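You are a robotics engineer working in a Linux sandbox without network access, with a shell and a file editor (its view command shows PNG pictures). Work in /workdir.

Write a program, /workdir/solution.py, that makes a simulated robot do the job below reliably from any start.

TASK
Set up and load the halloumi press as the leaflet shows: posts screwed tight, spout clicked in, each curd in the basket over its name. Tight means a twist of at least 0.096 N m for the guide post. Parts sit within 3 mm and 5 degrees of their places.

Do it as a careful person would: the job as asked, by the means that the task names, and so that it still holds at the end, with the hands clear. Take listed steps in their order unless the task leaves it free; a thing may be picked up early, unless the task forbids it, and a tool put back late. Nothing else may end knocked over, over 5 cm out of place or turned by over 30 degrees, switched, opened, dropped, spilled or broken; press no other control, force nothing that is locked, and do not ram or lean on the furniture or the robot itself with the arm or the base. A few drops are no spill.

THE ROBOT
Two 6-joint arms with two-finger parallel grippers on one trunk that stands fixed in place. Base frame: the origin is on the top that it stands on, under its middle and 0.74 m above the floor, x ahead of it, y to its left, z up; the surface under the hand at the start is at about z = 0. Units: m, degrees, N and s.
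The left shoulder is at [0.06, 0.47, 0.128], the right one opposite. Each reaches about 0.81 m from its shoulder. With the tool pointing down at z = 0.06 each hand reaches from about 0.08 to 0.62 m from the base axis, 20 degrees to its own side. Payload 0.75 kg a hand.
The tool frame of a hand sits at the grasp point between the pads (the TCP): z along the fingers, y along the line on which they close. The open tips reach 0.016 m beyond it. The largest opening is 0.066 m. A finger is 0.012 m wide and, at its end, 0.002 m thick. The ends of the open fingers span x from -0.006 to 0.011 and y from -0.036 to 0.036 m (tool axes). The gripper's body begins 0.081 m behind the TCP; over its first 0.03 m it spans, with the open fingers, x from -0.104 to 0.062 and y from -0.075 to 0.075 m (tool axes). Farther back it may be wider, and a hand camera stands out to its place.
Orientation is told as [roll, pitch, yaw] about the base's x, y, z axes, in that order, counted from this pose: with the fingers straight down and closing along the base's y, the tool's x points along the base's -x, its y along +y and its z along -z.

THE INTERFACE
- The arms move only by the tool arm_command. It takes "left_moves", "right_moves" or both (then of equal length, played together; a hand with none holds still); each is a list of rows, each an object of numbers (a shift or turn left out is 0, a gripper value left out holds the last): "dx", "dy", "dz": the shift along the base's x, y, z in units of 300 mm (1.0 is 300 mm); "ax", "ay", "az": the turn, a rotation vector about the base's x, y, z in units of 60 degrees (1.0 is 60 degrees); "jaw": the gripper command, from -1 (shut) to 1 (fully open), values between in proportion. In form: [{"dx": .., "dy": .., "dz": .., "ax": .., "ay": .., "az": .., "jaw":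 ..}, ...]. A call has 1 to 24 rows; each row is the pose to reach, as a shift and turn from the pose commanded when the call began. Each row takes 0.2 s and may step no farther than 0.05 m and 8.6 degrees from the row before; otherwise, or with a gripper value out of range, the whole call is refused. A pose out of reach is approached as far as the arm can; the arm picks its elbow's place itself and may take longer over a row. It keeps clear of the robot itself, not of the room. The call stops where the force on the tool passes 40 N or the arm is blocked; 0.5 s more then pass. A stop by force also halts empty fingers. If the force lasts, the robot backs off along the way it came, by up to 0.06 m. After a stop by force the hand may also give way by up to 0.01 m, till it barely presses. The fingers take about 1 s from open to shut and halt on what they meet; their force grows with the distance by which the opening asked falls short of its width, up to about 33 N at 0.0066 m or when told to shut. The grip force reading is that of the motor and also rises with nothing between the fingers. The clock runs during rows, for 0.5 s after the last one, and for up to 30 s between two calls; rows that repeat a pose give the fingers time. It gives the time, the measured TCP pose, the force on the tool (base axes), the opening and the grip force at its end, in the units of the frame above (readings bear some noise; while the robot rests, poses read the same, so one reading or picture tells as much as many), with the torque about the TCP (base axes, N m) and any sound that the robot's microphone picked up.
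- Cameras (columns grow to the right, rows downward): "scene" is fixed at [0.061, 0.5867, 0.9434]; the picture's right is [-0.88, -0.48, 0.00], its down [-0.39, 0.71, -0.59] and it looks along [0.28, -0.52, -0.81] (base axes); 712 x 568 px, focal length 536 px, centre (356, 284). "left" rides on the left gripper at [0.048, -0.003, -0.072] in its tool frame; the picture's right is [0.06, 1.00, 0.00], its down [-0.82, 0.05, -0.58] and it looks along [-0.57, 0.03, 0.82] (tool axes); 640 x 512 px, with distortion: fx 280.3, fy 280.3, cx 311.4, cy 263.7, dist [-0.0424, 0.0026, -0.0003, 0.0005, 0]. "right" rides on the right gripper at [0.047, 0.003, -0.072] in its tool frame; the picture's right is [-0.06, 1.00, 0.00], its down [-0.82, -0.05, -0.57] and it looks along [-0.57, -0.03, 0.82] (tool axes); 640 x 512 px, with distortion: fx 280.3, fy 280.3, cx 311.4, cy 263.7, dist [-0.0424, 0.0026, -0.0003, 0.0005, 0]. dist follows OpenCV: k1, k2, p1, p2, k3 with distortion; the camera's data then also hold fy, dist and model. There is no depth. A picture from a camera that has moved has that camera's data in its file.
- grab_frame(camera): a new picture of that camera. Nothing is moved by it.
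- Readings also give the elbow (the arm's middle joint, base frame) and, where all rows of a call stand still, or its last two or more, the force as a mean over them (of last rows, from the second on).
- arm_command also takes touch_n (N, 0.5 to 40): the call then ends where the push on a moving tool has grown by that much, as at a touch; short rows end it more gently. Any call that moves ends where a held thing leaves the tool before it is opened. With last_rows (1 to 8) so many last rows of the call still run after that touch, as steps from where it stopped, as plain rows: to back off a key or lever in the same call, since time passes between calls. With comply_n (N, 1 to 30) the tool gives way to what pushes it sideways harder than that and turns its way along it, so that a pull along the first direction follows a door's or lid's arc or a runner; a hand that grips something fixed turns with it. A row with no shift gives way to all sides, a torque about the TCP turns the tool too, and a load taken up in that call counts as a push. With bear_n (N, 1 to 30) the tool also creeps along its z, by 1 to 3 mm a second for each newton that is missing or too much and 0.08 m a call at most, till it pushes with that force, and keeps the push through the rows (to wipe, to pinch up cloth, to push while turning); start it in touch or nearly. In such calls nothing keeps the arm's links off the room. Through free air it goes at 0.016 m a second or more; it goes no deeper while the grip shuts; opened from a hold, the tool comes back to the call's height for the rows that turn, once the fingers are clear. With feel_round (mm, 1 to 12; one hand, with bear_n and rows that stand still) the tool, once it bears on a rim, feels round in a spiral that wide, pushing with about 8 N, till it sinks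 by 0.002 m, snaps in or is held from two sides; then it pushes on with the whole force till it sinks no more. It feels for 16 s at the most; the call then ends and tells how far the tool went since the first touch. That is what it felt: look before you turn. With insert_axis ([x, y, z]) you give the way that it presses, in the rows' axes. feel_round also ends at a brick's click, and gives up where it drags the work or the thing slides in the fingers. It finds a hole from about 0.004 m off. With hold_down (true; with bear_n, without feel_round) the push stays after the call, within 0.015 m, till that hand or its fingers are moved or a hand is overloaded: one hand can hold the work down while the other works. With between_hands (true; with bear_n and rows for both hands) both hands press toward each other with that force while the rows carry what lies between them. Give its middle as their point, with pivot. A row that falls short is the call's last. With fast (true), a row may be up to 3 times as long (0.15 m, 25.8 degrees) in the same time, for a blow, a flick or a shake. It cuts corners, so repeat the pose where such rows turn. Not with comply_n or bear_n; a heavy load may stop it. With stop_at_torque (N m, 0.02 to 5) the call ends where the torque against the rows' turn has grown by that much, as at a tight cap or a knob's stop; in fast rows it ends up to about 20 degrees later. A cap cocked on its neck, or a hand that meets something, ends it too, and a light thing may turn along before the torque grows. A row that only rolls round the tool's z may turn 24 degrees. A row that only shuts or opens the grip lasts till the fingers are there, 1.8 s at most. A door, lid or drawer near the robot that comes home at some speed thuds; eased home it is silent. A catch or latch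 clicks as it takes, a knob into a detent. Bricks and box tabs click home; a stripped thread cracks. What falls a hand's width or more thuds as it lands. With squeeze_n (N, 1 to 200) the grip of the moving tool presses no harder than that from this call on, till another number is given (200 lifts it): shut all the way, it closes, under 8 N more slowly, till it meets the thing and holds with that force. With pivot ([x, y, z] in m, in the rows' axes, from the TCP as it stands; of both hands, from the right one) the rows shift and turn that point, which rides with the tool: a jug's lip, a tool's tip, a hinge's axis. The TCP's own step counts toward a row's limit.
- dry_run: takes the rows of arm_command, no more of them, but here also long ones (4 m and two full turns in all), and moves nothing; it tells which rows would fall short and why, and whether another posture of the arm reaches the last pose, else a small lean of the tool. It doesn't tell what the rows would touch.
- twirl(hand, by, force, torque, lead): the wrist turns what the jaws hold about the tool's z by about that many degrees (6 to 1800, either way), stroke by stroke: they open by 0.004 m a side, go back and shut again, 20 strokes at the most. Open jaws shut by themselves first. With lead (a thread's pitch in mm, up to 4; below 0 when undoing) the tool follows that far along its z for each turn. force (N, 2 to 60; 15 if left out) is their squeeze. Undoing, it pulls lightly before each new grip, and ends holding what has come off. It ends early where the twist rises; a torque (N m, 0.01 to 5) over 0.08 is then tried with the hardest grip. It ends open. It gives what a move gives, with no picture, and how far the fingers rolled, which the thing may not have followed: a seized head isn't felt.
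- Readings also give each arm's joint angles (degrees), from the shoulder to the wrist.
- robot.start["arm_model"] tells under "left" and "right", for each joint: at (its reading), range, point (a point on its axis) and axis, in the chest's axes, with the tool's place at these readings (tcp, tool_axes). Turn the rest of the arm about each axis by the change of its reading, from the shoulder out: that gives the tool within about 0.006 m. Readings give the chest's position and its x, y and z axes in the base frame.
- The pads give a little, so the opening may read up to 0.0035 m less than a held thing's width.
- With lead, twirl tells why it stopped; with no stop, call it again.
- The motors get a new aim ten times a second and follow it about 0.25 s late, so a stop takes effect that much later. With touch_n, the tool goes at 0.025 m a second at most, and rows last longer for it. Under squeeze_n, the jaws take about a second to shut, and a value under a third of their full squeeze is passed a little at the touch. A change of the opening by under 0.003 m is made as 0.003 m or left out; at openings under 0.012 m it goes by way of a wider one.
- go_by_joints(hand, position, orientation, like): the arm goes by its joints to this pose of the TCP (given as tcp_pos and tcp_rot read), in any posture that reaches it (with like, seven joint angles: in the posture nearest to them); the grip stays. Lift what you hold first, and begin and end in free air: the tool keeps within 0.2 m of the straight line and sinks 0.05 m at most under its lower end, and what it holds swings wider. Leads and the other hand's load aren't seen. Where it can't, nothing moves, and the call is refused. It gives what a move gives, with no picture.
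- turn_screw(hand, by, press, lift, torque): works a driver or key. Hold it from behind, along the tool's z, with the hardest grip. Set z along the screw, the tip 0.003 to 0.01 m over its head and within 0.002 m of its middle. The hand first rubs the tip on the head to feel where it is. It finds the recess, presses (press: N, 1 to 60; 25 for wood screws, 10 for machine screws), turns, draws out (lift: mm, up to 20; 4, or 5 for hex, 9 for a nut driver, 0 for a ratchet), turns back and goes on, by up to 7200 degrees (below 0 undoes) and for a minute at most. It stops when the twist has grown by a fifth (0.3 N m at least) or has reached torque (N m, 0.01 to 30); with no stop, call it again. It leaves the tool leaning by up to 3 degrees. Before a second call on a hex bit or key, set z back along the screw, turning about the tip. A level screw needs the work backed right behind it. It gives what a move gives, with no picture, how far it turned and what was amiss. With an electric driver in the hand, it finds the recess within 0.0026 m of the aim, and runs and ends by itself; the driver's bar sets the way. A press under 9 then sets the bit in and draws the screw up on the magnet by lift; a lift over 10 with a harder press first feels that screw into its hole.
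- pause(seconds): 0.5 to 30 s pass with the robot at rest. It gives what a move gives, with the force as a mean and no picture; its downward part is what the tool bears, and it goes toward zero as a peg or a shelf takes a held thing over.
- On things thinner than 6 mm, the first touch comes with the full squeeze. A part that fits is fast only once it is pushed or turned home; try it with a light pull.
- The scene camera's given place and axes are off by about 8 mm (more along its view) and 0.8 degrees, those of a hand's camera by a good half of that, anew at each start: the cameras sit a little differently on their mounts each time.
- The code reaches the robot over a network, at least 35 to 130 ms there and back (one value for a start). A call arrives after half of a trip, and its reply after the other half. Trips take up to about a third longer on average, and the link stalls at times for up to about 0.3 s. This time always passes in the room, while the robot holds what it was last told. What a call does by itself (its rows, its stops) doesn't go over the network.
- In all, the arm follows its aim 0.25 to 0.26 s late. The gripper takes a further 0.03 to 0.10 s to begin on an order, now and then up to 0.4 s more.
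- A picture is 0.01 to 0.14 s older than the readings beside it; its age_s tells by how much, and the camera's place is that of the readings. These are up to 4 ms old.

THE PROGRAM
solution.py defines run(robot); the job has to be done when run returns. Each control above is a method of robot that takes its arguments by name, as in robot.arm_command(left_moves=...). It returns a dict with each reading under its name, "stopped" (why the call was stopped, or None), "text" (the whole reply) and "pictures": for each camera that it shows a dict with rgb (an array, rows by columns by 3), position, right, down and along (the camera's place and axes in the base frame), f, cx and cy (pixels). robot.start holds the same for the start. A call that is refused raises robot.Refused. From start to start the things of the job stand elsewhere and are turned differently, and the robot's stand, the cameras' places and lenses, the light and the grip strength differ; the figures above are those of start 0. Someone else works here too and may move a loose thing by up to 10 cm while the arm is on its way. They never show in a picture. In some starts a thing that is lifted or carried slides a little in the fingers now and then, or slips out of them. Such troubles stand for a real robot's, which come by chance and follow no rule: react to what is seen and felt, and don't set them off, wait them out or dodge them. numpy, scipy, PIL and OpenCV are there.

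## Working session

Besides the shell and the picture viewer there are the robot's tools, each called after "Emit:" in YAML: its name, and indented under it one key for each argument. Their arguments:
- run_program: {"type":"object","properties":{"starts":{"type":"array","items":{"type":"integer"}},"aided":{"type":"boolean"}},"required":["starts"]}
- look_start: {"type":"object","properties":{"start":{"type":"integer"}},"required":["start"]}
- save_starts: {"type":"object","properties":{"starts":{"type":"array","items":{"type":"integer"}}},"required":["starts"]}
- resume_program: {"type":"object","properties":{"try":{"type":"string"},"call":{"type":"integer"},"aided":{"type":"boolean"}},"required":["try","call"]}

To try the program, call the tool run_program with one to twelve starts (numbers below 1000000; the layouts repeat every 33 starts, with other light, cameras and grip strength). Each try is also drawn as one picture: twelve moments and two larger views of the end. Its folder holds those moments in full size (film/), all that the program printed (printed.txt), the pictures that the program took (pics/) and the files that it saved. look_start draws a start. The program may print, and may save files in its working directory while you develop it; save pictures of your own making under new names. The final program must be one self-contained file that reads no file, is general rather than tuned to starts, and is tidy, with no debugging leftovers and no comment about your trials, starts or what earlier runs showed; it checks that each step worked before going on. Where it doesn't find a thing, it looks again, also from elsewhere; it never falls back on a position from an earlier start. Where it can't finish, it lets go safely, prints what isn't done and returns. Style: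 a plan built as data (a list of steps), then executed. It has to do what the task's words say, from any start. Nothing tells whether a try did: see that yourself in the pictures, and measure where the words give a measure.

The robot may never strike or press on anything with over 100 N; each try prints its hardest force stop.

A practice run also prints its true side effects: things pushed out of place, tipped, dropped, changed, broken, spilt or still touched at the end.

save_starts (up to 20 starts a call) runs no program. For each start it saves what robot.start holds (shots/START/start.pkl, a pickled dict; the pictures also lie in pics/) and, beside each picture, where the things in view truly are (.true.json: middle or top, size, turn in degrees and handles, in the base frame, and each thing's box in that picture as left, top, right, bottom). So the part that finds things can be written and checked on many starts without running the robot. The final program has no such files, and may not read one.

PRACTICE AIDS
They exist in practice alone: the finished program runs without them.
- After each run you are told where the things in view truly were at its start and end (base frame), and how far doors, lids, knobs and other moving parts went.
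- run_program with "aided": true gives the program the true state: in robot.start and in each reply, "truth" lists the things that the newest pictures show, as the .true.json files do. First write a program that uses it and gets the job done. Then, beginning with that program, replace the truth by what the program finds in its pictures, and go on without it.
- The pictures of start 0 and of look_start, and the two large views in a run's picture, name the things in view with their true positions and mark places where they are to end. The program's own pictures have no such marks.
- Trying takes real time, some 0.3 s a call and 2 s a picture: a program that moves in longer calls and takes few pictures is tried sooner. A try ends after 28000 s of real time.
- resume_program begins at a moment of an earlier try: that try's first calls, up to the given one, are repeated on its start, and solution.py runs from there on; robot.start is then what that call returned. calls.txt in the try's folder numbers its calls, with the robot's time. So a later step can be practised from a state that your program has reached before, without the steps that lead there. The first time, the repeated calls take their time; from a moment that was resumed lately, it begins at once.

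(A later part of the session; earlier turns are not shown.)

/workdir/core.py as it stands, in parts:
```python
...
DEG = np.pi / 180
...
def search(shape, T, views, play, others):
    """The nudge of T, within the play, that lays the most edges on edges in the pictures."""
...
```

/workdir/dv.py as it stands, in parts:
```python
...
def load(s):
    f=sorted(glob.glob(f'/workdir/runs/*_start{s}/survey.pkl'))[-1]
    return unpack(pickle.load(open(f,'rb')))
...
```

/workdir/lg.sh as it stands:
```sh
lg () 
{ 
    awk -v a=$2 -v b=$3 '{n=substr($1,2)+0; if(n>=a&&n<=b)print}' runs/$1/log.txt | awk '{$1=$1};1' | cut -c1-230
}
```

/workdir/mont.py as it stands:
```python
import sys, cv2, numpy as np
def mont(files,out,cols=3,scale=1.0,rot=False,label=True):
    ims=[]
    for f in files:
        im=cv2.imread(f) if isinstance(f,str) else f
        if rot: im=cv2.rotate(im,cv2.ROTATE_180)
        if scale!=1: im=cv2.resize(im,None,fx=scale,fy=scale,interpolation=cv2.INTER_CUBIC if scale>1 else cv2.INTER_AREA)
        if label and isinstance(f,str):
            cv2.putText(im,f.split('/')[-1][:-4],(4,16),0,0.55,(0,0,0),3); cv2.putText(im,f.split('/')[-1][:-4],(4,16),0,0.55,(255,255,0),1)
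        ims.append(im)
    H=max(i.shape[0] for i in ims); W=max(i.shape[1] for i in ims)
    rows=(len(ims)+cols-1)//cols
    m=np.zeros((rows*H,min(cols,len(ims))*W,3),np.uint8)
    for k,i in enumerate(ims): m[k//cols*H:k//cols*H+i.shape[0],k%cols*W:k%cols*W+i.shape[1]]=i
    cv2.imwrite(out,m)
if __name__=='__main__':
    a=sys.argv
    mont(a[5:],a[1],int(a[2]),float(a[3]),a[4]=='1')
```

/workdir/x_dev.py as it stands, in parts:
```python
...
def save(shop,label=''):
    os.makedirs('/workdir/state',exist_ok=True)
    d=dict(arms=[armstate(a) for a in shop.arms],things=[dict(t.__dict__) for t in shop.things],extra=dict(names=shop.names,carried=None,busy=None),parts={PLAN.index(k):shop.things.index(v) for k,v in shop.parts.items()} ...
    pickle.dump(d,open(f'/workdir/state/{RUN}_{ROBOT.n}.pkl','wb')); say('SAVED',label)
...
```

```bash
cd /workdir && . ./lg.sh; echo "--- 26"; lg 031_start26 655 690; echo "--- 26b"; lg 031_start26 925 965; echo "--- 18"; lg 031_start18 760 790
```

```text
--- 26
[656] sight basket found 0.98 moved [-0.8 0.7 -1.9 -0. -0. -0. ]
[656] merit 1.05
[657] settle [ 0.1 0.5 -0.2] -> [ 0.1 0.5 -0.2 0.1 0.1 -0.1] in 0
[658] sight basket found 1.00 moved [-0. 0. -0.2 -0. 0. -0. ]
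[658] merit 1.10
[659] settle [-0.2 -0.1 -0.6] -> [-0.2 -0.1 -0.6 -0.1 0.1 0.2] in 0
[660] grip w 55.6 f 9.8 F [ 2. -2.7 0.5] M [0.02, -0.07, -0.02]
[662] fit_in_hand basket found 1.00 moved [ 0.1 0.7 -0.2 -0. 0. -0. ]
[668] fit_in_hand basket found 1.00 moved [ 0.2 0.3 0.1 -0. 0. -0. ]
[668] aim board found 0.87 moved [ 0.2 -0.6 -0.7 0. -0. -0.1]
[673] BALK left it is held up q [ -48.1 47.4 38.9 -16.5 65.5 -147.2] tcp [458.2 -51.8 135.9] w 55.6 f 9.5 F [-7.4 8.4 -2. ] M [0.05, 0.07, -0.05]
[673] settle [ -2.6 -3.2 -11.9] -> [-3.2 2.9 -6.8 0.3 0.5 0. ] in 5
[673] TROUBLE step 7 the left arm was stopped: it is held up
[673] -- free_hands
[673] -- set_down basket
[678] fit_in_hand basket found 1.00 moved [-0.3 -0.5 0. 0. -0. 0. ]
[679] settle [ -0.5 -0. -11.7] -> [ 0.8 0.1 -0.6 0.1 -0.1 -0.2] in 1
[681] lower to 0: 0.5 lateral [ 0.2 0.1 1. -0.3] z [-0.1 -0.5] rot [-0.1 -0.9 0.1] w 55.6 f 9.4 F [-1.6 0.7 -0.7] M [-0.05, -0.13, 0.05]
[684] -- locate_board
--- 26b
[930] measure board found 0.73 moved [ 0. 0.3 0.4 0. -0. -0.1]
[930] measure board found 0.93 moved [-0.1 -0.3 -0.5 0. -0.1 -0. ]
[930] measure board found 0.84 moved [-0.9 0.8 0.8 0. 0. -0.2]
[930] measure basket found 0.95 moved [ 0.2 -1.3 -0.8 0. 0.1 0. ]
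[930] merit 1.11
[930] PLACE basket [ 0.2 -1.3 -0.8 0. 0.1 0. ] misfit 0.46 board [459.9 45.8] -2.60
[930] curd mint [ 504.2 -293.6 22. ] right tilt 48/48 pinch [ 0. 0. 42.] cost 8.1 -> [461.4 78.1 89.7] final
[936] sight curd found 0.99 moved [ 0.4 -1.8 0.7 0. -0. -0. ]
[936] merit 1.04
[937] settle [-0.5 -0.4 -0.3] -> [-0.5 -0.4 -0.3 -0.1 0.3 0.1] in 0
[938] sight curd found 1.00 moved [ 0.2 0. 0.3 0. -0. -0. ]
[938] merit 1.02
[940] settle [-0.1 -0.6 -2. ] -> [ 0.4 0.3 -0.1 0.3 0.2 -0.4] in 1
[941] grip w 47.7 f 2.4 F [ 0.9 -0.1 -0.4] M [0.03, 0.03, 0.01]
[943] fit_in_hand curd found 0.98 moved [-0. 1. -0. 0. -0.2 -0. ]
[948] fit_in_hand curd found 0.98 moved [ -5.2 0.5 4.5 -0.2 -19. 0.1]
[948] aim board found 0.98 moved [ 0.1 0.8 1.3 0. 0. -0.1]
[948] settle [ -9.2 -9.9 -12.3] -> [ -9.2 -9.9 -12.3 -13. 13.9 -0.6] in 0
[948] TROUBLE step 9 the right arm has no straight way there
[948] -- free_hands
[948] -- set_down curd
[952] fit_in_hand curd found 0.98 moved [-0.1 -0.7 -0.1 0.1 -0.1 -0. ]
[953] settle [-2.1 0. -8.6] -> [ 0.1 -1.1 0.9 0. -0.1 -0.2] in 1
[955] lower to 0: 0.0 lateral [-0.5 -0.1 -1.4 -0.3] z [ 0. -0.] rot [ 0.3 0. -0.2] w 47.7 f 2.9 F [3.4 0.1 0.4] M [-0.01, 0.12, -0.05]
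[957] peek held curd 1.00 [-0.2 -0.2 0.1 0.1 0. 0. ] w 47.7 f 3.2 F [-1.8 -0.6 -1.4] M [0.02, -0.04, -0.08]
[959] peek open curd 0.99 [-0. -0.3 0.1 0.1 -0.1 0. ] w 65.8 f 0.0 F [-0.5 0.6 -0.7] M [0.03, 0.12, -0.02]
[961] peek away curd 1.00 [-0.1 -0.3 -0.1 0.3 -0.2 0. ] w 65.8 f 0.1 F [ 0. 0.2 -1.3] M [0.01, -0.07, -0.14]
[961] -- locate_board
--- 18
[760] sight basket found 0.96 moved [ 0.2 -0.3 -0.1 -0. -0. -0. ]
[760] merit 0.99
[761] settle [-0.4 -0.2 -0.9] -> [-0.4 -0.2 -0.9 -0.2 -0.1 -0.2] in 0
[762] grip w 55.9 f 10.4 F [-1.9 0.5 -0.2] M [0.0, -0.03, 0.03]
[764] fit_in_hand basket found 0.93 moved [-0.1 0.6 0.1 -0.1 -0. 0.1]
[770] fit_in_hand basket found 0.93 moved [ 0.1 0.3 0.3 -0. 2.7 0. ]
[770] aim board found 0.77 moved [ 1.1 0.3 -2.3 0. 0. -0.2]
[776] BALK left it is held up q [-51.1 41.4 50.3 -6.3 53.7 11.4] tcp [458.7 -51.6 142.3] w 55.9 f 9.8 F [-2. 2.8 -1. ] M [0.08, 0.08, -0.03]
[776] settle [ 0.5 -2.1 -12.8] -> [ -3.4 3.7 -10.5 0.3 0.6 -0.3] in 6
[776] TROUBLE step 7 the left arm was stopped: it is held up
[776] -- free_hands
[776] -- set_down basket
[781] fit_in_hand basket found 0.94 moved [ 0.1 -0.2 -0. 0.1 0. -0. ]
[782] settle [ -0.2 0.8 -13.5] -> [-0.5 -0.1 0.6 0.1 -0. 0. ] in 1
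[784] lower to 0: 0.5 lateral [ 0.5 -0.5 -0.3 -0. ] z [-0.7 -0.5] rot [ 0. -0.4 0. ] w 55.9 f 10.2 F [-0.7 -0.3 -0.8] M [0.02, -0.12, 0.02]
[787] -- locate_board
```

```bash
cd /workdir && . ./lg.sh; echo "--- 32"; lg 031_start32 215 262 | grep -v stroke; echo "--- 32b"; lg 031_start32 560 600; echo "--- 11"; lg 031_start11 245 300; echo "--- 21"; lg 031_start21 1260 1300
```

```text
--- 32
[220] sight post found 0.99 moved [-0.7 0. 0.7 -0. 0. -0. ]
[220] merit 1.07
[221] settle [0. 0.1 0.8] -> [ 0. 0.1 0.8 0.2 -0.1 0.3] in 0
[222] sight post found 0.99 moved [-0.2 -0. 0.2 -0. 0. 0. ]
[222] merit 1.06
[223] settle [ 0.1 0.8 -0.8] -> [ 0.1 0.8 -0.8 -0. -0.3 0.3] in 0
[224] grip w 16.6 f 32.9 F [ 2.8 0.2 -0.3] M [-0.03, 0.08, -0.04]
[226] fit_in_hand post found 0.98 moved [ 0. 1.1 0.6 -0. 0. -0. ]
[232] fit_in_hand post found 0.91 moved [-0.5 -0.7 -0.1 0. -0. -0. ]
[232] aim board found 0.87 moved [ 0.4 0.1 -0.1 0. -0. -0. ]
[235] settle [ 0.6 -1.1 -12.2] -> [ 0.2 0.1 0.7 -0.1 0.5 0.1] in 3
[237] lower to 0: 12.8 lateral [ 0.2 -0.3 0. -0.2] z [-3.9 -7.6] rot [-0.2 0.5 0.4] w 16.6 f 33.1 F [-2.7 -8.4 2.1] M [0.01, -0.08, -0.09]
[239] fit_in_hand post found 0.93 moved [-0.3 -0.5 0. -0. -0.1 -0.1]
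[239] aim board found 0.31 moved [-1.4 -2.5 -0.6 -0. 0. -0. ]
[239] TROUBLE step 1 the board isn't where it was
[239] -- free_hands
[239] -- set_down post
[245] fit_in_hand post found 0.94 moved [ 0.1 0.7 0.3 0. -0.1 0.2]
[246] settle [ 2.3 0.5 -8.2] -> [-0.2 -0.4 -0.7 -0.1 0.1 0. ] in 1
[248] lower to 0: 0.2 lateral [ 0.4 0. -1. 0.3] z [ 0.1 -0.2] rot [ 0.2 0.1 -0. ] w 17.0 f 32.9 F [ 2. 1. -4.1] M [0.01, -0.08, -0.01]
[251] -- locate_board
[262] locate_board board found 0.89 moved [ 0.1 -0.1 0.2 0.1 -0. -0.1]
[262] locate_board board found 0.89 moved [-0.1 -0.4 0.2 0.1 -0. -0. ]
[262] post [ 241. -421.1 13.7] right tilt 11/84 pinch [ 0. 0. 45.] cost 10.2 -> [332.6 110.3 86. ] final
--- 32b
[566] settle [ 0. -0.4 1.5] -> [ 0.1 0.4 -1.5 0.3 -0.6 0.1] in 7 trace [-0.4 0.1 -1.9 -0.1 -0.1 -2.4 -0.4 -0.5 -2.4 -1. -1. -1.3 -0.5 -0.9 0.2 -1. -0.9 -3.2 0.1 0.4 -1.5]
[570] lower to 0: 5.4 lateral [-0.4 -0.3 -1.2 -1. -0.7 -0. -2.2 -1.8] z [-0.7 -2.3 -2.6 -5.4] rot [-0.8 -0.3 0.1] w 22.7 f 32.8 F [-1.7 -2.2 0.3] M [0.11, -0.03, -0.02]
[572] fit_in_hand spout found 0.86 moved [-0.1 -1. -0.1 0. -0.1 -0.2]
[572] aim board found 0.91 moved [-1.1 -0.6 0.8 0. 0. 0.3]
[585] BALK right it is held up q [ 51. 43.7 44.6 0. 91.4 -132.9] tcp [407. -41.4 113.3] w 22.7 f 32.4 F [8.1 9.3 2. ] M [-0.07, 0.06, -0.07]
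[585] settle [ -1.3 -0.5 -10.2] -> [-1. -1.4 2.5 0. -0.2 0.1] in 13 trace [-0.8 -1.4 -0.6 -0.3 -0.7 2.1 -0.1 -0.4 -4. -0.2 -0.7 -1. -0.8 -0.7 -0.3 -1.1 -0.4 -3.7 -1.8 -1.2 -0.4 -0.3 -0.9 -3.5 -0.6 -1.3 -5.2 -1.7 -2.4 -1.3 -1. -1.3
[585] TROUBLE step 3 the right arm was stopped: it is held up
[585] -- free_hands
[585] -- set_down spout
[591] fit_in_hand spout found 0.96 moved [-0.2 1. 0.6 -0. -0.3 -0.1]
[592] settle [ 0.9 -1.9 -9.3] -> [ 0.6 -1.3 -0.6 -0.2 0. -0.2] in 1
[597] lower to 0: 0.2 lateral [-0.3 1.4 0.5 0.4 0.4 0. 0.2 -0.2 0.4 -0.5] z [ 0.4 -0.4 -1.9 -4. -4.2] rot [ 0.5 -0.2 0.1] w 22.7 f 32.9 F [-2.1 -5.6 -0.8] M [0.03, 0.04, -0.08]
[600] -- locate_board
--- 11
[247] fit_in_hand post found 0.90 moved [-0.8 0.1 -0.9 0.1 0.1 0.1]
[247] aim board found 0.97 moved [-0.1 -0.7 0.3 0. -0. 0. ]
[249] settle [ 0.6 -2.2 -11.3] -> [ 0.4 -0.3 -0.4 -0. -0.1 -0.2] in 2
[252] lower to 0: 7.0 lateral [ 0.3 -0.1 0.4 0.6 0.3 0.5] z [-0.8 -0.6 -4.6] rot [ 0.2 -0.3 0.2] w 16.6 f 28.6 F [-0.4 0.7 0.8] M [-0.27, -0.04, -0.13]
[254] fit_in_hand post found 0.86 moved [-0.6 0.2 0.3 0.5 0.8 0.6]
[254] aim board found 0.98 moved [-2.2 -1.1 -0.1 0. 0. -0.4]
[255] settle [ -2. -2.4 -10.9] -> [ 0.4 0.1 0.6 0.1 0.1 -0.3] in 1
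[258] lower to 0: 6.8 lateral [ 0.4 0.6 -0.6 0.6 -0.4 0.7] z [-3.3 -1.5 -5.4] rot [ 0.3 -0.2 0.4] w 17.0 f 27.9 F [-1.4 -0.8 0.1] M [0.18, -0.13, -0.12]
[260] fit_in_hand post found 0.85 moved [-0.3 0.2 -0.4 0.3 0.5 0.3]
[260] aim board found 0.98 moved [-3.7 -1.3 -0. 0. 0. -0.6]
[263] settle [-1.4 -1.2 -8.3] -> [-0.4 -0.2 -0.1 -0.2 0. -0. ] in 3
[268] lower to 0: 13.8 lateral [-0.6 -0.8 -0.3 -0.8 -0.4 -1. -0.6 -1. -0.5 -1. ] z [-3.8 -3.6 -7.7 -7.7 -7.6] rot [-0.1 0.3 0. ] w 17.0 f 28.0 F [-1.1 -1. 1.3] M [0.0, 0.09, 0.01]
[270] fit_in_hand post found 0.85 moved [ 0.3 0. 0.5 -0.1 -0. -0.1]
[270] aim board found 0.98 moved [-3.2 -1.4 -0.1 0. 0. -0.5]
[271] settle [ 0.8 -1.8 -9.6] -> [ 0. 0.3 0.4 0. -0.2 -0. ] in 1
[274] lower to 0: 6.9 lateral [ 0.4 -0.3 0.6 -0.4 -0.1 -0.8] z [-3.3 -1.2 -5.2] rot [-0.2 0.4 -0. ] w 17.0 f 28.3 F [-0.5 1.6 2.2] M [-0.11, 0.2, -0.02]
[276] fit_in_hand post found 0.81 moved [-0.2 -0.3 -0.1 0. 0.1 0. ]
[276] aim board found 0.98 moved [-5. -1.6 -0. 0. 0. -0.8]
[278] settle [ 0.9 -0.9 -8.7] -> [-0.2 -0.1 -0.2 0.1 0.2 -0.1] in 2
[284] lower to 0: 13.9 lateral [-0.5 -1.2 -0.7 -1.7 -0.5 -0.4 -0.8 -1.2 -0.9 -1.8 -1. -1.5] z [-3.7 -3.9 -3.5 -7.6 -7.7 -7.7] rot [-0.2 0.5 0.3] w 17.0 f 28.4 F [-1.3 -1.4 0.8] M [0.12, -0.09, -0.01]
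[286] fit_in_hand post found 0.84 moved [-0.1 0.1 -0. -0.1 -0.2 -0.1]
[286] aim board found 0.99 moved [-5.1 -1.9 0.2 0. 0. -0.9]
[288] settle [-4. 0.2 -9.6] -> [ 0.3 0.2 -0.2 0. -0.1 -0.1] in 2
[295] lower to 0: 6.6 lateral [-0. 0.1 -0.9 -0.1 -0.8 0.1 -0.9 0.2 -1.4 -0.3 -1.4 -0.2 -1.3 -0.2] z [-0.8 -1.3 -0.4 -4.5 -4.4 -4.4 -6.6] rot [-0.4 0.2 -0.1] w 17.0 f 27.8 F [-1.2 -1.3 1.6] M [-0.03, -0.18, -0.03]
[296] TROUBLE step 1 the post doesn't go down into its place
[296] -- free_hands
[296] -- set_down post
--- 21
[1263] sight beam found 0.94 moved [ 0.3 3. -0.5 -0. -0. 0.1]
[1263] merit 0.88
[1265] settle [ 0.7 0.5 -0.4] -> [ 0.5 -0. -0.2 -0.1 0. -0.2] in 1
[1266] sight beam found 0.97 moved [-0.4 0. 0.2 -0. -0. -0. ]
[1266] merit 0.90
[1269] settle [ 0.4 1.4 -0.8] -> [ 0.1 0. -0.2 -0.1 -0.3 0.1] in 2
[1270] grip w 11.0 f 32.4 F [0.5 0. 0.6] M [0.21, 0.09, 0.02]
[1272] fit_in_hand beam found 0.53 moved [12.4 0.4 15.5 0. 7.3 0.4]
[1272] BALK right the beam isn't seen in its fingers q [ 80.5 6.6 120.4 -41.1 47.5 93.6] tcp [ 217.1 -116.6 66.3] w 11.0 f 32.4 F [-1.3 1.2 -2.5] M [-0.04, -0.05, -0.09]
[1272] TROUBLE step 16 the right arm was stopped: the beam isn't seen in its fingers
[1272] -- free_hands
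[1272] -- set_down beam
[1274] fit_in_hand beam found 0.58 moved [13. 0.5 16.6 -0.3 8.4 0.1]
[1275] settle [ 5.3 -2.3 1.6] -> [-0.3 -1. 1.1 -0. 0. -0. ] in 1
[1279] lower to 0: 5.5 lateral [-0.3 -1.2 -0.8 -2.1 -0.6 -2.2 -1.3 -2.8] z [-4. -4.4 -4.4 -5.5] rot [-0.6 0.7 0.1] w 11.0 f 32.8 F [0.5 1.4 3.9] M [0.0, -0.16, -0.13]
[1282] -- locate_board
[1298] locate_board board found 0.81 moved [ 0.5 0.4 0.7 -0. 0. -0.1]
[1298] locate_board board found 0.82 moved [ 0.1 0.1 0.7 -0. 0. 0. ]
```

```bash
cd /workdir && grep -H -A0 "lower to 0" runs/030_*/log.txt runs/031_*/log.txt | grep "w 1[67]\.[0-9] f [23][0-9]" | awk '$7>1.5' | awk '{printf "%s ", $6}' | head -c 10; python3 - <<'E'
import glob,re
out=[]
for f in sorted(glob.glob('runs/03[01]_*/log.txt')):
    kind=None;final=False
    for l in open(f):
        m=re.match(r'\[\d+\] (post|cup|spout|basket|curd|follower|beam|weight) ',l)
        if m: kind=m.group(1); final='final' in l
        if '-- set_down' in l: final=False
        m=re.search(r'lower to 0: (\S+)',l)
        if m and final: out.append((kind,float(m.group(1))))
import collections
d=collections.defaultdict(list)
for k,h in out: d[k].append(h)
for k,v in d.items(): print(k,sorted(v) if len(v)<60 else sorted(v)[::3]+sorted(v)[-5:])
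E
ls runs/031_start32/ov | grep "^023"; ls runs/031_start18/ov | grep "^077"; ls runs/031_start26/ov | grep "^066"
```

```text
lateral lapost [0.4, 1.6, 1.7, 2.4, 3.1, 3.5, 3.5, 3.6, 3.6, 3.7, 3.8, 3.9, 3.9, 3.9, 4.0, 4.0, 4.0, 4.2, 4.3, 4.3, 4.6, 4.6, 4.6, 4.7, 4.8, 4.9, 5.0, 5.0, 5.1, 5.6, 5.6, 5.9, 6.2, 6.3, 6.4, 6.6, 6.8, 6.9, 7.0, 8.8, 11.3, 11.5, 11.8, 12.4, 12.5, 12.8, 12.8, 13.3, 13.4, 13.8, 13.9, 14.9]
cup [-1.8, -0.2, -0.1, -0.1, -0.0, -0.0, 0.0, 0.1, 0.1, 0.1, 0.1, 0.3, 0.4, 0.5, 0.5, 0.5, 0.5, 0.6, 0.6, 2.0, 2.7, 5.2]
spout [0.4, 0.6, 0.7, 0.8, 0.9, 1.0, 1.4, 1.5, 1.6, 1.7, 1.7, 2.0, 2.2, 2.3, 2.6, 3.0, 3.4, 4.4, 4.4, 4.4, 4.4, 4.5, 4.9, 5.1, 5.3, 5.3, 5.3, 5.3, 5.4, 5.4, 5.6, 5.6, 5.6, 5.7, 5.8, 6.0, 6.0, 6.2]
basket [-1.9, -1.1, -0.9, -0.8, -0.6, -0.5, -0.5, -0.4, -0.3, -0.2, -0.1, 0.0, 0.2, 0.3, 0.4, 0.4, 0.4, 0.5, 0.5, 0.6, 0.7, 0.7, 0.6, 0.7, 0.7, 0.7, 0.7]
curd [-0.9, -0.9, -0.8, -0.5, -0.4, -0.3, -0.2, -0.1, -0.1, 0.0, 0.0, 0.1, 0.2, 0.2, 0.4, 0.4, 0.5, 0.5, 0.6, 0.6, 0.7, 0.8, 1.0, 1.3, 2.3, 1.6, 1.6, 2.3, 3.4, 39.6]
follower [-1.2, -0.7, -0.5, -0.3, -0.3, -0.2, -0.0, 0.0, 0.1, 0.1, 0.2, 0.3, 0.4, 0.4, 0.4, 0.4, 0.5, 0.5, 0.5, 0.6, 0.6, 0.6, 0.7, 0.7, 0.7, 0.7, 0.7, 0.7]
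beam [-1.1, -0.6, -0.4, -0.3, -0.2, 0.1, 0.1, 0.2, 0.4, 0.5, 0.5, 0.5, 0.6, 0.6, 0.7, 1.1, 3.2, 4.1, 4.1]
weight [-0.7, -0.2, -0.1, -0.0, 0.0, 0.0, 0.2, 0.2, 0.2, 0.3, 0.3, 0.3, 0.5, 0.5, 0.5, 0.5, 0.5, 0.5, 0.6, 0.6, 0.6, 0.7, 0.7, 0.8, 1.0, 1.0, 1.1, 1.3, 1.3, 1.4, 1.4, 1.7, 4.7, 8.3, 30.3, 44.6, 45.0]
0232_board_aim.jpg
0232_post_fit_in_hand.jpg
0239_board_aim.jpg
0239_post_fit_in_hand.jpg
0770_basket_fit_in_hand.jpg
0770_board_aim.jpg
0662_basket_fit_in_hand.jpg
0668_basket_fit_in_hand.jpg
0668_board_aim.jpg
```

```bash
cd /workdir && python3 mont.py /tmp/m.png 2 1 0 runs/031_start32/ov/0232_board_aim.jpg runs/031_start32/ov/0239_board_aim.jpg runs/031_start18/ov/0770_board_aim.jpg runs/031_start26/ov/0668_board_aim.jpg && echo ok
```

```text
ok
```

View /tmp/m.png

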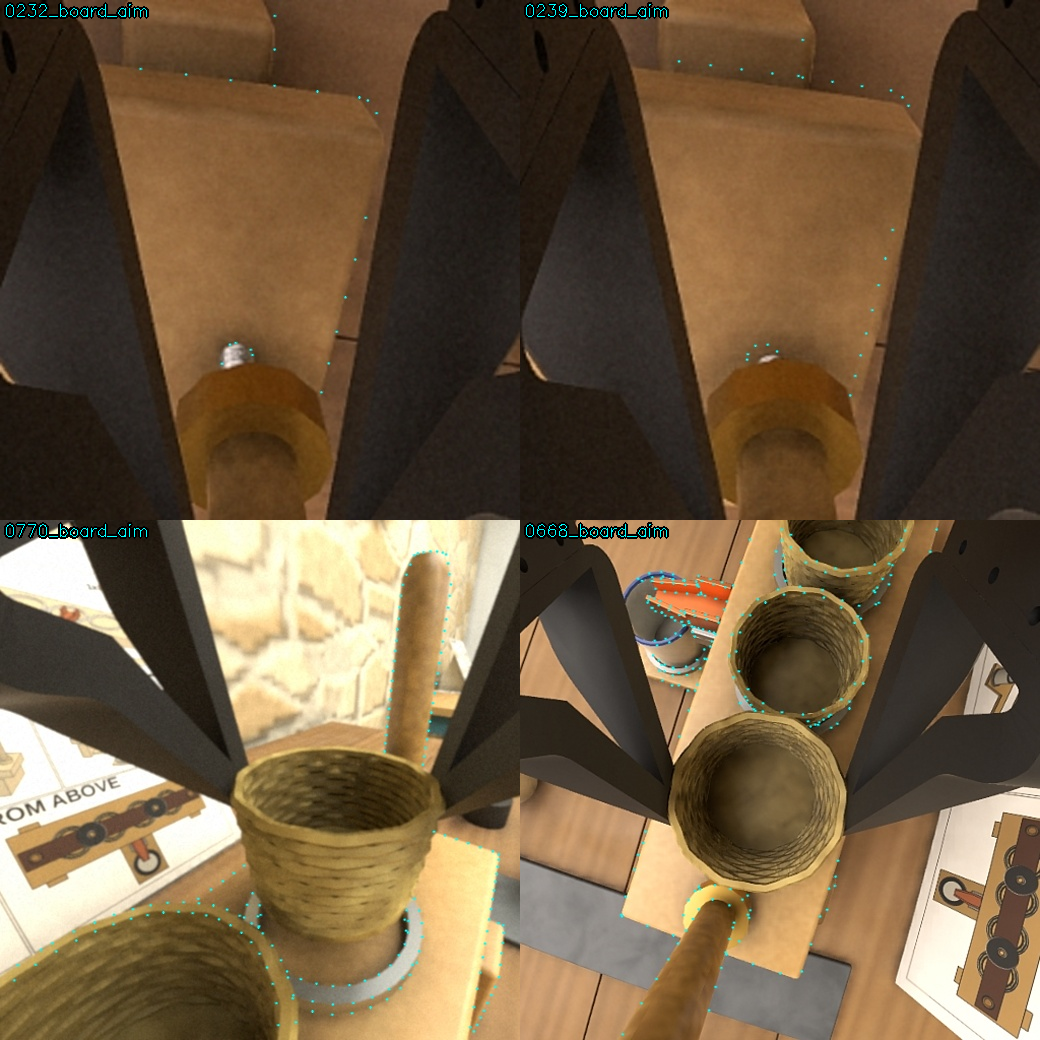

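```bash
cd /workdir && cat > t_drv.py <<'E'
import pickle,sys,numpy as np
from core import *
np.set_printoptions(precision=2,suppress=True,linewidth=200)
def drives(name):
    out=[]
    with open(f'runs/{name}/drives.pkl','rb') as f:
        while True:
            try: out.append(pickle.load(f))
            except EOFError: return out
if __name__=='__main__':
    for d in drives(sys.argv[1]):
        if int(sys.argv[2])<=d['n']<=int(sys.argv[3]):
            print(d['n'],d['hand'],d['caller'],d['rows'],'want',(d['T'][-1]-d['q0'])/DEG,'got',(d['q1']-d['q0'])/DEG,'lead',(d['c1']+d['offsets']-d['q1'])/DEG,'q',(d['q1']/DEG).round(0))
E
python3 t_drv.py 031_start18 766 777; echo; python3 t_drv.py 031_start26 666 674; echo; python3 t_drv.py 031_start32 571 586
```

```text
766 left follow 11 want [ -4.65  -7.61 -32.62  10.98  31.47 -28.15] got [ -4.98  -7.4  -32.55  11.11  31.06 -28.23] lead [ 0.2  -1.03 -0.59 -0.28  0.17  0.05] q [-13.   5.  78. -28.  82.  62.]
767 left follow 13 want [-38.21  19.7  -32.69  23.06  -3.43 -53.5 ] got [-38.18  19.85 -33.29  23.33  -3.   -53.78] lead [-0.02 -1.32 -0.19 -0.2  -0.41  0.17] q [-51.  25.  44.  -5.  79.   9.]
768 left follow 10 want [ -1.91  17.71   0.59   0.23 -18.38  -0.07] got [ -1.86  17.19   1.3    0.33 -18.66  -0.01] lead [-0.03 -1.18 -1.   -0.09  0.01 -0.04] q [-53.  42.  46.  -5.  60.   9.]
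769 left follow 1 want [ 1.84  0.72  0.16 -1.29 -0.62  2.21] got [ 1.91  0.44  0.5  -1.07 -0.68  2.13] lead [-0.04 -1.33 -0.78 -0.17 -0.11  0.05] q [-51.  43.  46.  -6.  60.  11.]
771 left follow 2 want [ 0.2  -2.08  7.19 -1.55 -7.63  1.66] got [ 0.07 -1.72  6.94 -1.61 -7.86  1.65] lead [ 0.08 -1.68 -0.44 -0.   -0.02  0.01] q [-51.  41.  53.  -7.  52.  12.]
772 left inch 2 want [ 0.   -0.25  0.    0.56  0.46 -0.39] got [-0.   -0.08 -0.28  0.37  0.81 -0.53] lead [ 0.   -1.58 -0.3   0.07 -0.38  0.08] q [-51.  41.  53.  -7.  53.  12.]
773 left inch 2 want [ 0.   -0.04  0.    0.21 -0.07  0.11] got [-0.02 -0.1  -0.15  0.13 -0.07  0.13] lead [ 0.02 -1.44 -0.44  0.01 -0.16 -0.01] q [-51.  41.  53.  -7.  52.  12.]
774 left inch 2 want [ 0.    0.12  0.    0.16  0.14 -0.09] got [ 0.    0.39 -0.75  0.13  0.65  0.12] lead [-0.   -1.64  0.17 -0.02 -0.47 -0.13] q [-51.  41.  52.  -7.  53.  12.]
775 left inch 2 want [ 0.    0.07  0.    0.09  0.24 -0.29] got [ 0.    0.15 -1.21  0.21  0.82 -0.55] lead [-0.   -1.53  0.63 -0.12 -0.51  0.16] q [-51.  41.  51.  -6.  54.  11.]
777 left follow 8 want [ -0.   -10.37  -5.34   0.88  15.62  -1.83] got [  0.01 -10.37  -5.51   0.85  15.1   -1.73] lead [-0.01 -1.34 -0.47 -0.02  0.15 -0.06] q [-51.  31.  45.  -5.  69.  10.]

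666 left follow 2 want [-2.82  5.21 -0.41  0.79 -5.16 -1.47] got [-3.12  5.81 -1.55  0.82 -4.52 -1.5 ] lead [ 0.18 -1.89  0.18 -0.11 -0.51  0.02] q [ -50.   46.   39.  -15.   67. -150.]
667 left follow 1 want [ 2.28  0.06  1.15 -1.09 -0.74  2.3 ] got [ 2.62  0.27  0.45 -0.92 -0.03  2.26] lead [-0.21 -1.65 -0.15 -0.2  -0.54  0.02] q [ -48.   47.   39.  -16.   67. -148.]
669 left follow 2 want [-0.33 -0.21  2.74 -0.45 -2.66  0.8 ] got [-0.32 -0.16  2.81 -0.62 -2.85  1.19] lead [-0.01 -1.55 -0.61  0.   -0.   -0.23] q [ -48.   46.   42.  -17.   64. -146.]
670 left inch 2 want [ 0.   -0.07  0.    0.13  0.14 -0.35] got [-0.01 -0.   -0.68  0.05  0.69 -0.62] lead [ 0.01 -1.57  0.12 -0.05 -0.45  0.16] q [ -48.   46.   41.  -17.   65. -147.]
671 left inch 2 want [0.   0.25 0.   0.19 0.03 0.12] got [-0.02  0.64 -1.09  0.37  0.13 -0.11] lead [ 0.02 -1.76  0.52 -0.21 -0.18  0.13] q [ -48.   47.   40.  -17.   65. -147.]
672 left inch 2 want [ 0.    0.12  0.    0.01  0.8  -0.03] got [-0.    0.1  -0.74  0.1   0.36 -0.11] lead [ 0.   -1.52  0.17 -0.18  0.14  0.04] q [ -48.   47.   39.  -16.   65. -147.]
674 left follow 10 want [  0.   -18.41   0.     1.41  17.73  -5.19] got [ -0.21 -18.15  -0.79   1.44  18.28  -5.17] lead [ 0.21 -1.44  0.26 -0.11 -0.46 -0.01] q [ -48.   29.   38.  -15.   84. -152.]

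571 right follow 7 want [ 0.08  0.69 -6.83 -0.78  6.59  0.05] got [ 0.01  0.46 -6.45 -0.61  6.29 -0.19] lead [ 0.04 -1.3  -0.75 -0.06  0.18  0.14] q [  51.   43.   43.    0.   93. -133.]
573 right follow 2 want [ 0.17 -0.43  2.74 -0.25 -2.2   0.5 ] got [ 0.14 -0.18  2.79 -0.14 -2.38  0.58] lead [ 0.02 -1.59 -0.55 -0.03  0.11 -0.05] q [  51.   43.   45.    0.   91. -133.]
574 right inch 2 want [ 0.   -0.27  0.   -0.02  0.15 -0.11] got [ 0.   -0.23 -0.21  0.04 -0.06 -0.08] lead [-0.   -1.46 -0.32  0.01  0.12 -0.02] q [  51.   43.   45.    0.   91. -133.]
575 right inch 2 want [ 0.    0.07  0.   -0.06  0.39 -0.04] got [ 0.01  0.21  0.14 -0.04  0.03 -0.3 ] lead [-0.01 -1.52 -0.66  0.03  0.21  0.16] q [  51.   43.   45.    0.   91. -133.]
576 right inch 2 want [ 0.   -0.22  0.   -0.05  0.23  0.28] got [-0.   -0.06 -1.05  0.    1.1   0.2 ] lead [ 0.   -1.53  0.53  0.01 -0.52  0.05] q [  51.   43.   44.    0.   92. -133.]
577 right inch 2 want [ 0.    0.42  0.   -0.04  0.04  0.06] got [-0.    0.39 -0.15  0.02  0.02  0.19] lead [ 0.   -1.43 -0.37  0.01  0.01 -0.08] q [  51.   44.   44.    0.   92. -133.]
578 right inch 2 want [ 0.    0.11  0.   -0.05  0.15 -0.13] got [ 0.02  0.16 -0.18 -0.14  0.04 -0.19] lead [-0.02 -1.48 -0.35  0.09  0.06  0.04] q [  51.   44.   44.   -0.   92. -133.]
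579 right inch 2 want [0.   0.04 0.   0.04 0.26 0.07] got [-0.02 -0.09 -0.49 -0.07  0.5   0.22] lead [ 0.02 -1.37 -0.03  0.11 -0.14 -0.09] q [  51.   44.   43.   -0.   93. -133.]
580 right inch 2 want [ 0.    0.4   0.    0.17  0.18 -0.17] got [ 0.    0.52 -0.3   0.01 -0.08 -0.01] lead [-0.   -1.52 -0.22  0.14  0.16 -0.1 ] q [  51.   44.   43.   -0.   93. -133.]
581 right inch 2 want [ 0.    0.04  0.    0.16  0.51 -0.16] got [ 0.    0.17 -0.89  0.24  1.09 -0.29] lead [-0.   -1.52  0.37 -0.01 -0.35  0.07] q [  51.   44.   42.    0.   94. -133.]
582 right inch 2 want [ 0.   -1.41  3.23 -0.09 -2.53  0.15] got [ 0.   -1.46  2.32 -0.01 -2.08  0.06] lead [-0.   -1.4   0.02 -0.01 -0.27  0.06] q [  51.   43.   45.    0.   92. -133.]
583 right inch 2 want [ 0.    0.55  0.   -0.08  0.28  0.09] got [-0.02  0.63 -0.41  0.01 -0.09  0.07] lead [ 0.02 -1.49 -0.11 -0.01  0.22  0.01] q [  51.   43.   44.    0.   91. -133.]
584 right inch 2 want [ 0.    0.14  0.   -0.05  0.72 -0.  ] got [ 0.02  0.27  0.07 -0.11  0.23  0.11] lead [-0.02 -1.52 -0.59  0.07  0.29 -0.11] q [  51.   44.   44.   -0.   92. -133.]
586 right follow 6 want [-0.   -7.97  0.    0.    7.97  0.01] got [-0.03 -7.79 -0.5  -0.13  8.39  0.25] lead [ 0.03 -1.45 -0.02  0.17 -0.25 -0.24] q [  51.   36.   44.   -0.  100. -133.]
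```

```bash
cd /workdir && ls runs/031_start7/film | head -40; ls runs/031_start7/pics | tail -5; tail -3 runs/031_start7/calls.txt | cut -c1-200; grep -l "true" runs/031_start7/* 2>/dev/null; grep "PLACE\|peek" runs/031_start7/log.txt | awk '{$1=$1};1' | cut -c1-110 | sed -n '20,80p'
```

```text
00_0s.png
01_90s.png
02_208s.png
03_400s.png
04_771s.png
05_1057s.png
06_1450s.png
07_1787s.png
08_2438s.png
09_3328s.png
10_3693s.png
11_4295s.png
984_right.png
989_right.json
989_right.png
994_right.json
994_right.png
1683 4284.9 s grab_frame
1684 4291.4 s arm_command
1685 4295.4 s arm_command
runs/031_start7/solution.py
[987] PLACE basket [ 0.1 -0.1 -0.6 0.1 0.1 -0. ] misfit 0.11 board [437.5 65.5] 7.74
[1022] peek held curd 0.72 [ 0.4 0.8 0.7 0.4 -0.5 0. ] w 47.3 f 5.7 F [4.1 5.2 0.1] M [-0.11, 0.11, 0.0]
[1024] peek open curd 0.78 [-0.3 -0.1 0.2 0.4 -0.3 0. ] w 66.0 f 0.0 F [1.5 2.2 1.3] M [-0.13, 0.12, 0.02]
[1026] peek away curd 0.73 [-0. -0.5 0.2 0.3 0. 0. ] w 66.0 f 0.0 F [0.9 0.8 0.7] M [-0.05, 0.13, 0.02]
[1040] PLACE curd [-0. -0.3 0.1 0.1 -0. 0. ] misfit 0.11 board [437.4 65.3] 7.81
[1054] PLACE basket [-0.2 -0.1 -0.7 0.1 0.2 0. ] misfit 0.14 board [437.1 65.6] 8.05
[1102] peek held curd 0.60 [ 0.3 -0.1 0.4 0. -0.2 0. ] w 47.3 f 5.2 F [ 1.3 2.7 -0.4] M [-0.09, 0.03, -0.02]
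[1104] peek open curd 0.48 [-2.1 -1.7 0.1 0.1 -0.2 -0. ] w 66.0 f 0.0 F [-2.8 -4.7 -2.6] M [0.09, -0.06, -0.02
[1106] peek away curd 0.81 [-2.8 -2.3 -0.4 0.2 -0. 0. ] w 66.0 f 0.1 F [ 1. 1.2 -0.2] M [-0.03, 0.03, -0.09]
[1119] PLACE curd [-2.4 -0.9 0.2 -0. -0.1 0. ] misfit 0.88 board [437.3 65.8] 7.95
[1139] PLACE curd [-2.5 -1.1 0.3 -0.2 -0.2 -0. ] misfit 0.91 board [437.7 65.8] 8.00
[1191] peek held curd 0.70 [-0.2 0.1 0.2 -0.2 0. -0. ] w 47.8 f 2.4 F [ 2.9 -2.2 -1. ] M [-0.01, 0.04, -0.09]
[1193] peek open curd 0.69 [-0.2 0.2 0.1 -0.1 -0.1 -0. ] w 65.6 f 0.1 F [-1. 0.5 -0.2] M [0.05, -0.04, -0.02]
[1195] peek away curd 0.86 [-0.3 -0.1 0.3 -0.2 -0.1 -0. ] w 65.6 f 0.1 F [ 3.3 -4.1 -0.7] M [-0.06, -0.13, -0.
[1204] PLACE curd [-0.3 -0.4 0.4 -0. -0.1 -0. ] misfit 0.21 board [437.5 65.5] 7.83
[1218] PLACE basket [ 0.3 0.1 -1.1 0.2 0. 0. ] misfit 0.21 board [437.2 65.5] 7.89
[1272] peek held curd 0.70 [-0.3 0.1 -0.2 -0. 0.1 -0. ] w 47.8 f 2.3 F [ 4.9 -6.2 0.4] M [0.12, 0.08, -0.05]
[1274] peek open curd 0.57 [-0.3 0.2 -0.7 0.3 0.1 -0. ] w 65.6 f 0.0 F [-0.8 2. -2.1] M [-0.08, -0.03, 0.0]
[1276] peek away curd 0.79 [-0.7 0.2 -0.1 -0.1 0. -0. ] w 65.6 f 0.1 F [ 3.1 -4.1 0.5] M [-0.12, -0.04, -0.01]
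[1285] PLACE curd [ 0.8 -1.1 -0.2 -0. 0. 0. ] misfit 0.45 board [437.5 65.7] 7.78
[1296] PLACE curd [-1.7 -0.2 0.4 -0.4 0. -0. ] misfit 0.60 board [437.5 65.8] 7.79
[1324] peek held follower 0.70 [-0.1 0.8 0.3 -0. -0.3 -0. ] w 16.7 f 16.6 F [-0.2 -1. -2. ] M [0.03, 0.07, -0.
[1326] peek open follower 0.84 [ 0.5 0.4 0.1 -0.1 -0.3 -0. ] w 39.8 f 0.1 F [ 1.8 -2.1 -0.1] M [0.12, 0.06, 0.
[1328] peek away follower 0.59 [ 0.5 0.7 0.2 -0.1 0.1 -0. ] w 39.8 f 0.0 F [0.2 1. 0. ] M [0.03, 0.06, -0.1]
[1339] PLACE follower [-0.6 0.7 0.7 -0.1 0.1 -0. ] misfit 0.38 board [437.5 65.9] 7.86
[1353] PLACE curd [-0.3 -0.2 0.5 0.1 0. 0. ] misfit 0.21 board [437.5 65.8] 7.93
[1380] peek held follower 0.81 [ 1.2 -0.5 0.1 0. -0. -0. ] w 16.7 f 18.8 F [ 1.4 -2.7 0.4] M [0.12, 0.01, -0.0
[1382] peek open follower 0.73 [ 0.9 -0.3 0.1 -0. 0. -0. ] w 39.8 f 0.1 F [-0.7 0.5 -0.4] M [-0.01, -0.08, -0.
[1384] peek away follower 0.74 [ 0.7 -0.6 0. 0.1 0.1 -0. ] w 39.8 f 0.1 F [ 3.8 -4.2 1.6] M [0.15, 0.04, -0.04
[1389] PLACE follower [-0.3 -0.6 0.3 0.1 0. 0. ] misfit 0.23 board [437.9 65.7] 7.88
[1397] PLACE curd [-0.2 -0.4 0.5 0. -0.1 -0. ] misfit 0.22 board [437.5 65.3] 7.85
[1422] peek held follower 0.80 [ 0.3 -0.2 0.1 -0. -0. -0. ] w 16.8 f 16.5 F [-1.6 2. -1.4] M [-0.02, -0.1, -0.
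[1424] peek open follower 0.87 [ 0.2 -0.2 0.2 -0.3 -0.1 -0. ] w 39.8 f 0.0 F [-0.4 0.9 -1.6] M [-0.08, -0.05, 
[1426] peek away follower 0.76 [ 0.1 -0.2 0. 0.1 -0. 0. ] w 39.8 f 0.1 F [ 6.4 -7. 3.5] M [0.08, 0.04, 0.01]
[1435] PLACE follower [-0.1 0.6 0.7 0.1 0.1 -0. ] misfit 0.30 board [437.5 65.7] 7.91
[1447] PLACE curd [ 0.8 -1.2 -0.3 -0.1 0. 0. ] misfit 0.47 board [437.3 65.8] 7.98
[1475] peek held follower 0.90 [ 0.4 -0.2 -0.1 0. -0.1 0. ] w 16.8 f 16.1 F [ 6.7 -7.9 3.7] M [0.11, 0.06, 0.0
[1477] peek open follower 0.87 [ 0.8 -0.3 -0.3 -0.2 -0.2 -0. ] w 39.9 f 0.0 F [ 5.7 -6.3 1.9] M [0.07, 0.11, -
[1479] peek away follower 0.87 [ 1. -0.1 0. -0. -0.2 -0. ] w 39.9 f 0.0 F [ 3.9 -2.5 1.3] M [-0.05, -0.08, -0.
[1487] PLACE follower [ 1.2 -1.5 0.3 0.1 0.1 -0. ] misfit 0.65 board [437.9 65.5] 7.86
[1492] PLACE follower [-0.5 0.4 0.4 0.2 -0.1 -0. ] misfit 0.26 board [437.9 65.3] 7.84
[1500] PLACE follower [-0.3 -0.3 0.5 -0.2 -0.1 0. ] misfit 0.22 board [437.3 65.5] 7.85
[1512] PLACE follower [-0. 0.5 0.7 0. 0.1 -0. ] misfit 0.27 board [437.4 65.7] 7.89
[1525] PLACE follower [ 1. -1.4 0.3 0.2 0.3 -0. ] misfit 0.58 board [437.4 65.3] 7.98
[1576] PLACE beam [ 0.5 -1.1 -0.3 0.1 -0.1 0.1] misfit 0.28 board [437.6 65.8] 7.89
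[1631] PLACE weight [-0.2 1.3 0.3 0. -0.1 0. ] misfit 0.34 board [437.2 65.7] 7.88
[1683] PLACE weight [ 1. 0.6 0.1 0.3 -0.3 0. ] misfit 0.27 board [437.2 66.1] 7.87
```

```bash
cd /workdir && python3 -c "
from PIL import Image
im=Image.open('runs/031_start7/film.png'); print(im.size)
w,h=im.size
im.crop((0,int(h*0.55),w,h)).save('/tmp/m.png')
"
```

```text
(1280, 1000)
```

View /tmp/m.png

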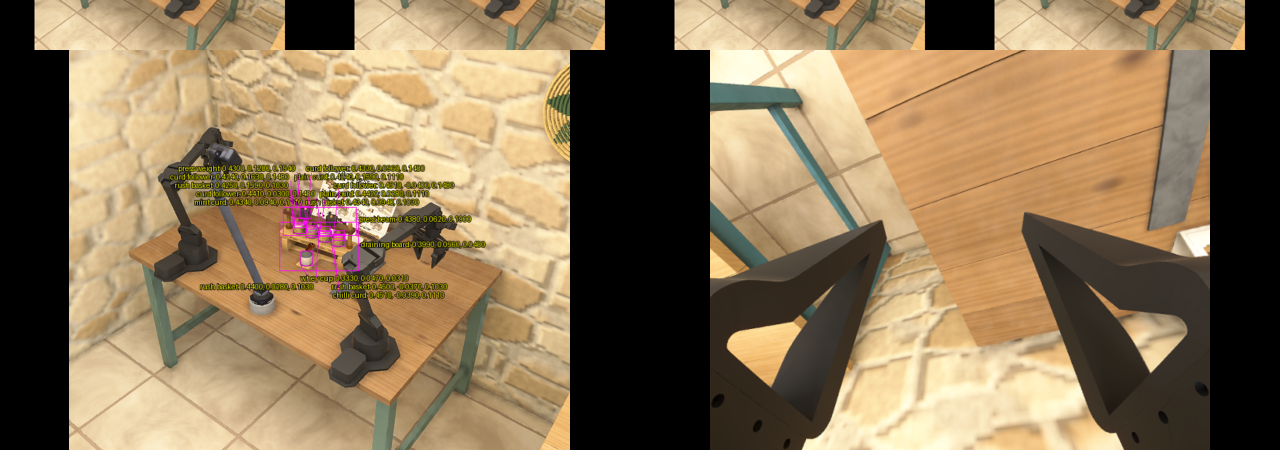

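```bash
cd /workdir && cat > t_lab.py <<'E'
import sys,numpy as np
from PIL import Image
ims=[]
for n in sys.argv[1:]:
    im=Image.open(f'runs/{n}/film.png').convert('RGB'); a=np.array(im).astype(int)[600:,:640]
    m=(a[...,0]>170)&(a[...,1]>170)&(a[...,2]<70)&(abs(a[...,0]-a[...,1])<25)
    ys,xs=np.nonzero(m); box=(xs.min()-4,ys.min()+596,xs.max()+4,ys.max()+604)
    c=im.crop(box); ims.append(c.resize((c.width*4,c.height*4),Image.LANCZOS))
W=max(i.width for i in ims); out=Image.new('RGB',(W,sum(i.height for i in ims))); y=0
for i in ims: out.paste(i,(0,y)); y+=i.height
out.save('/tmp/m.png'); print(out.size)
E
python3 t_lab.py 031_start7 031_start18
```

```text
(1252, 920)
```

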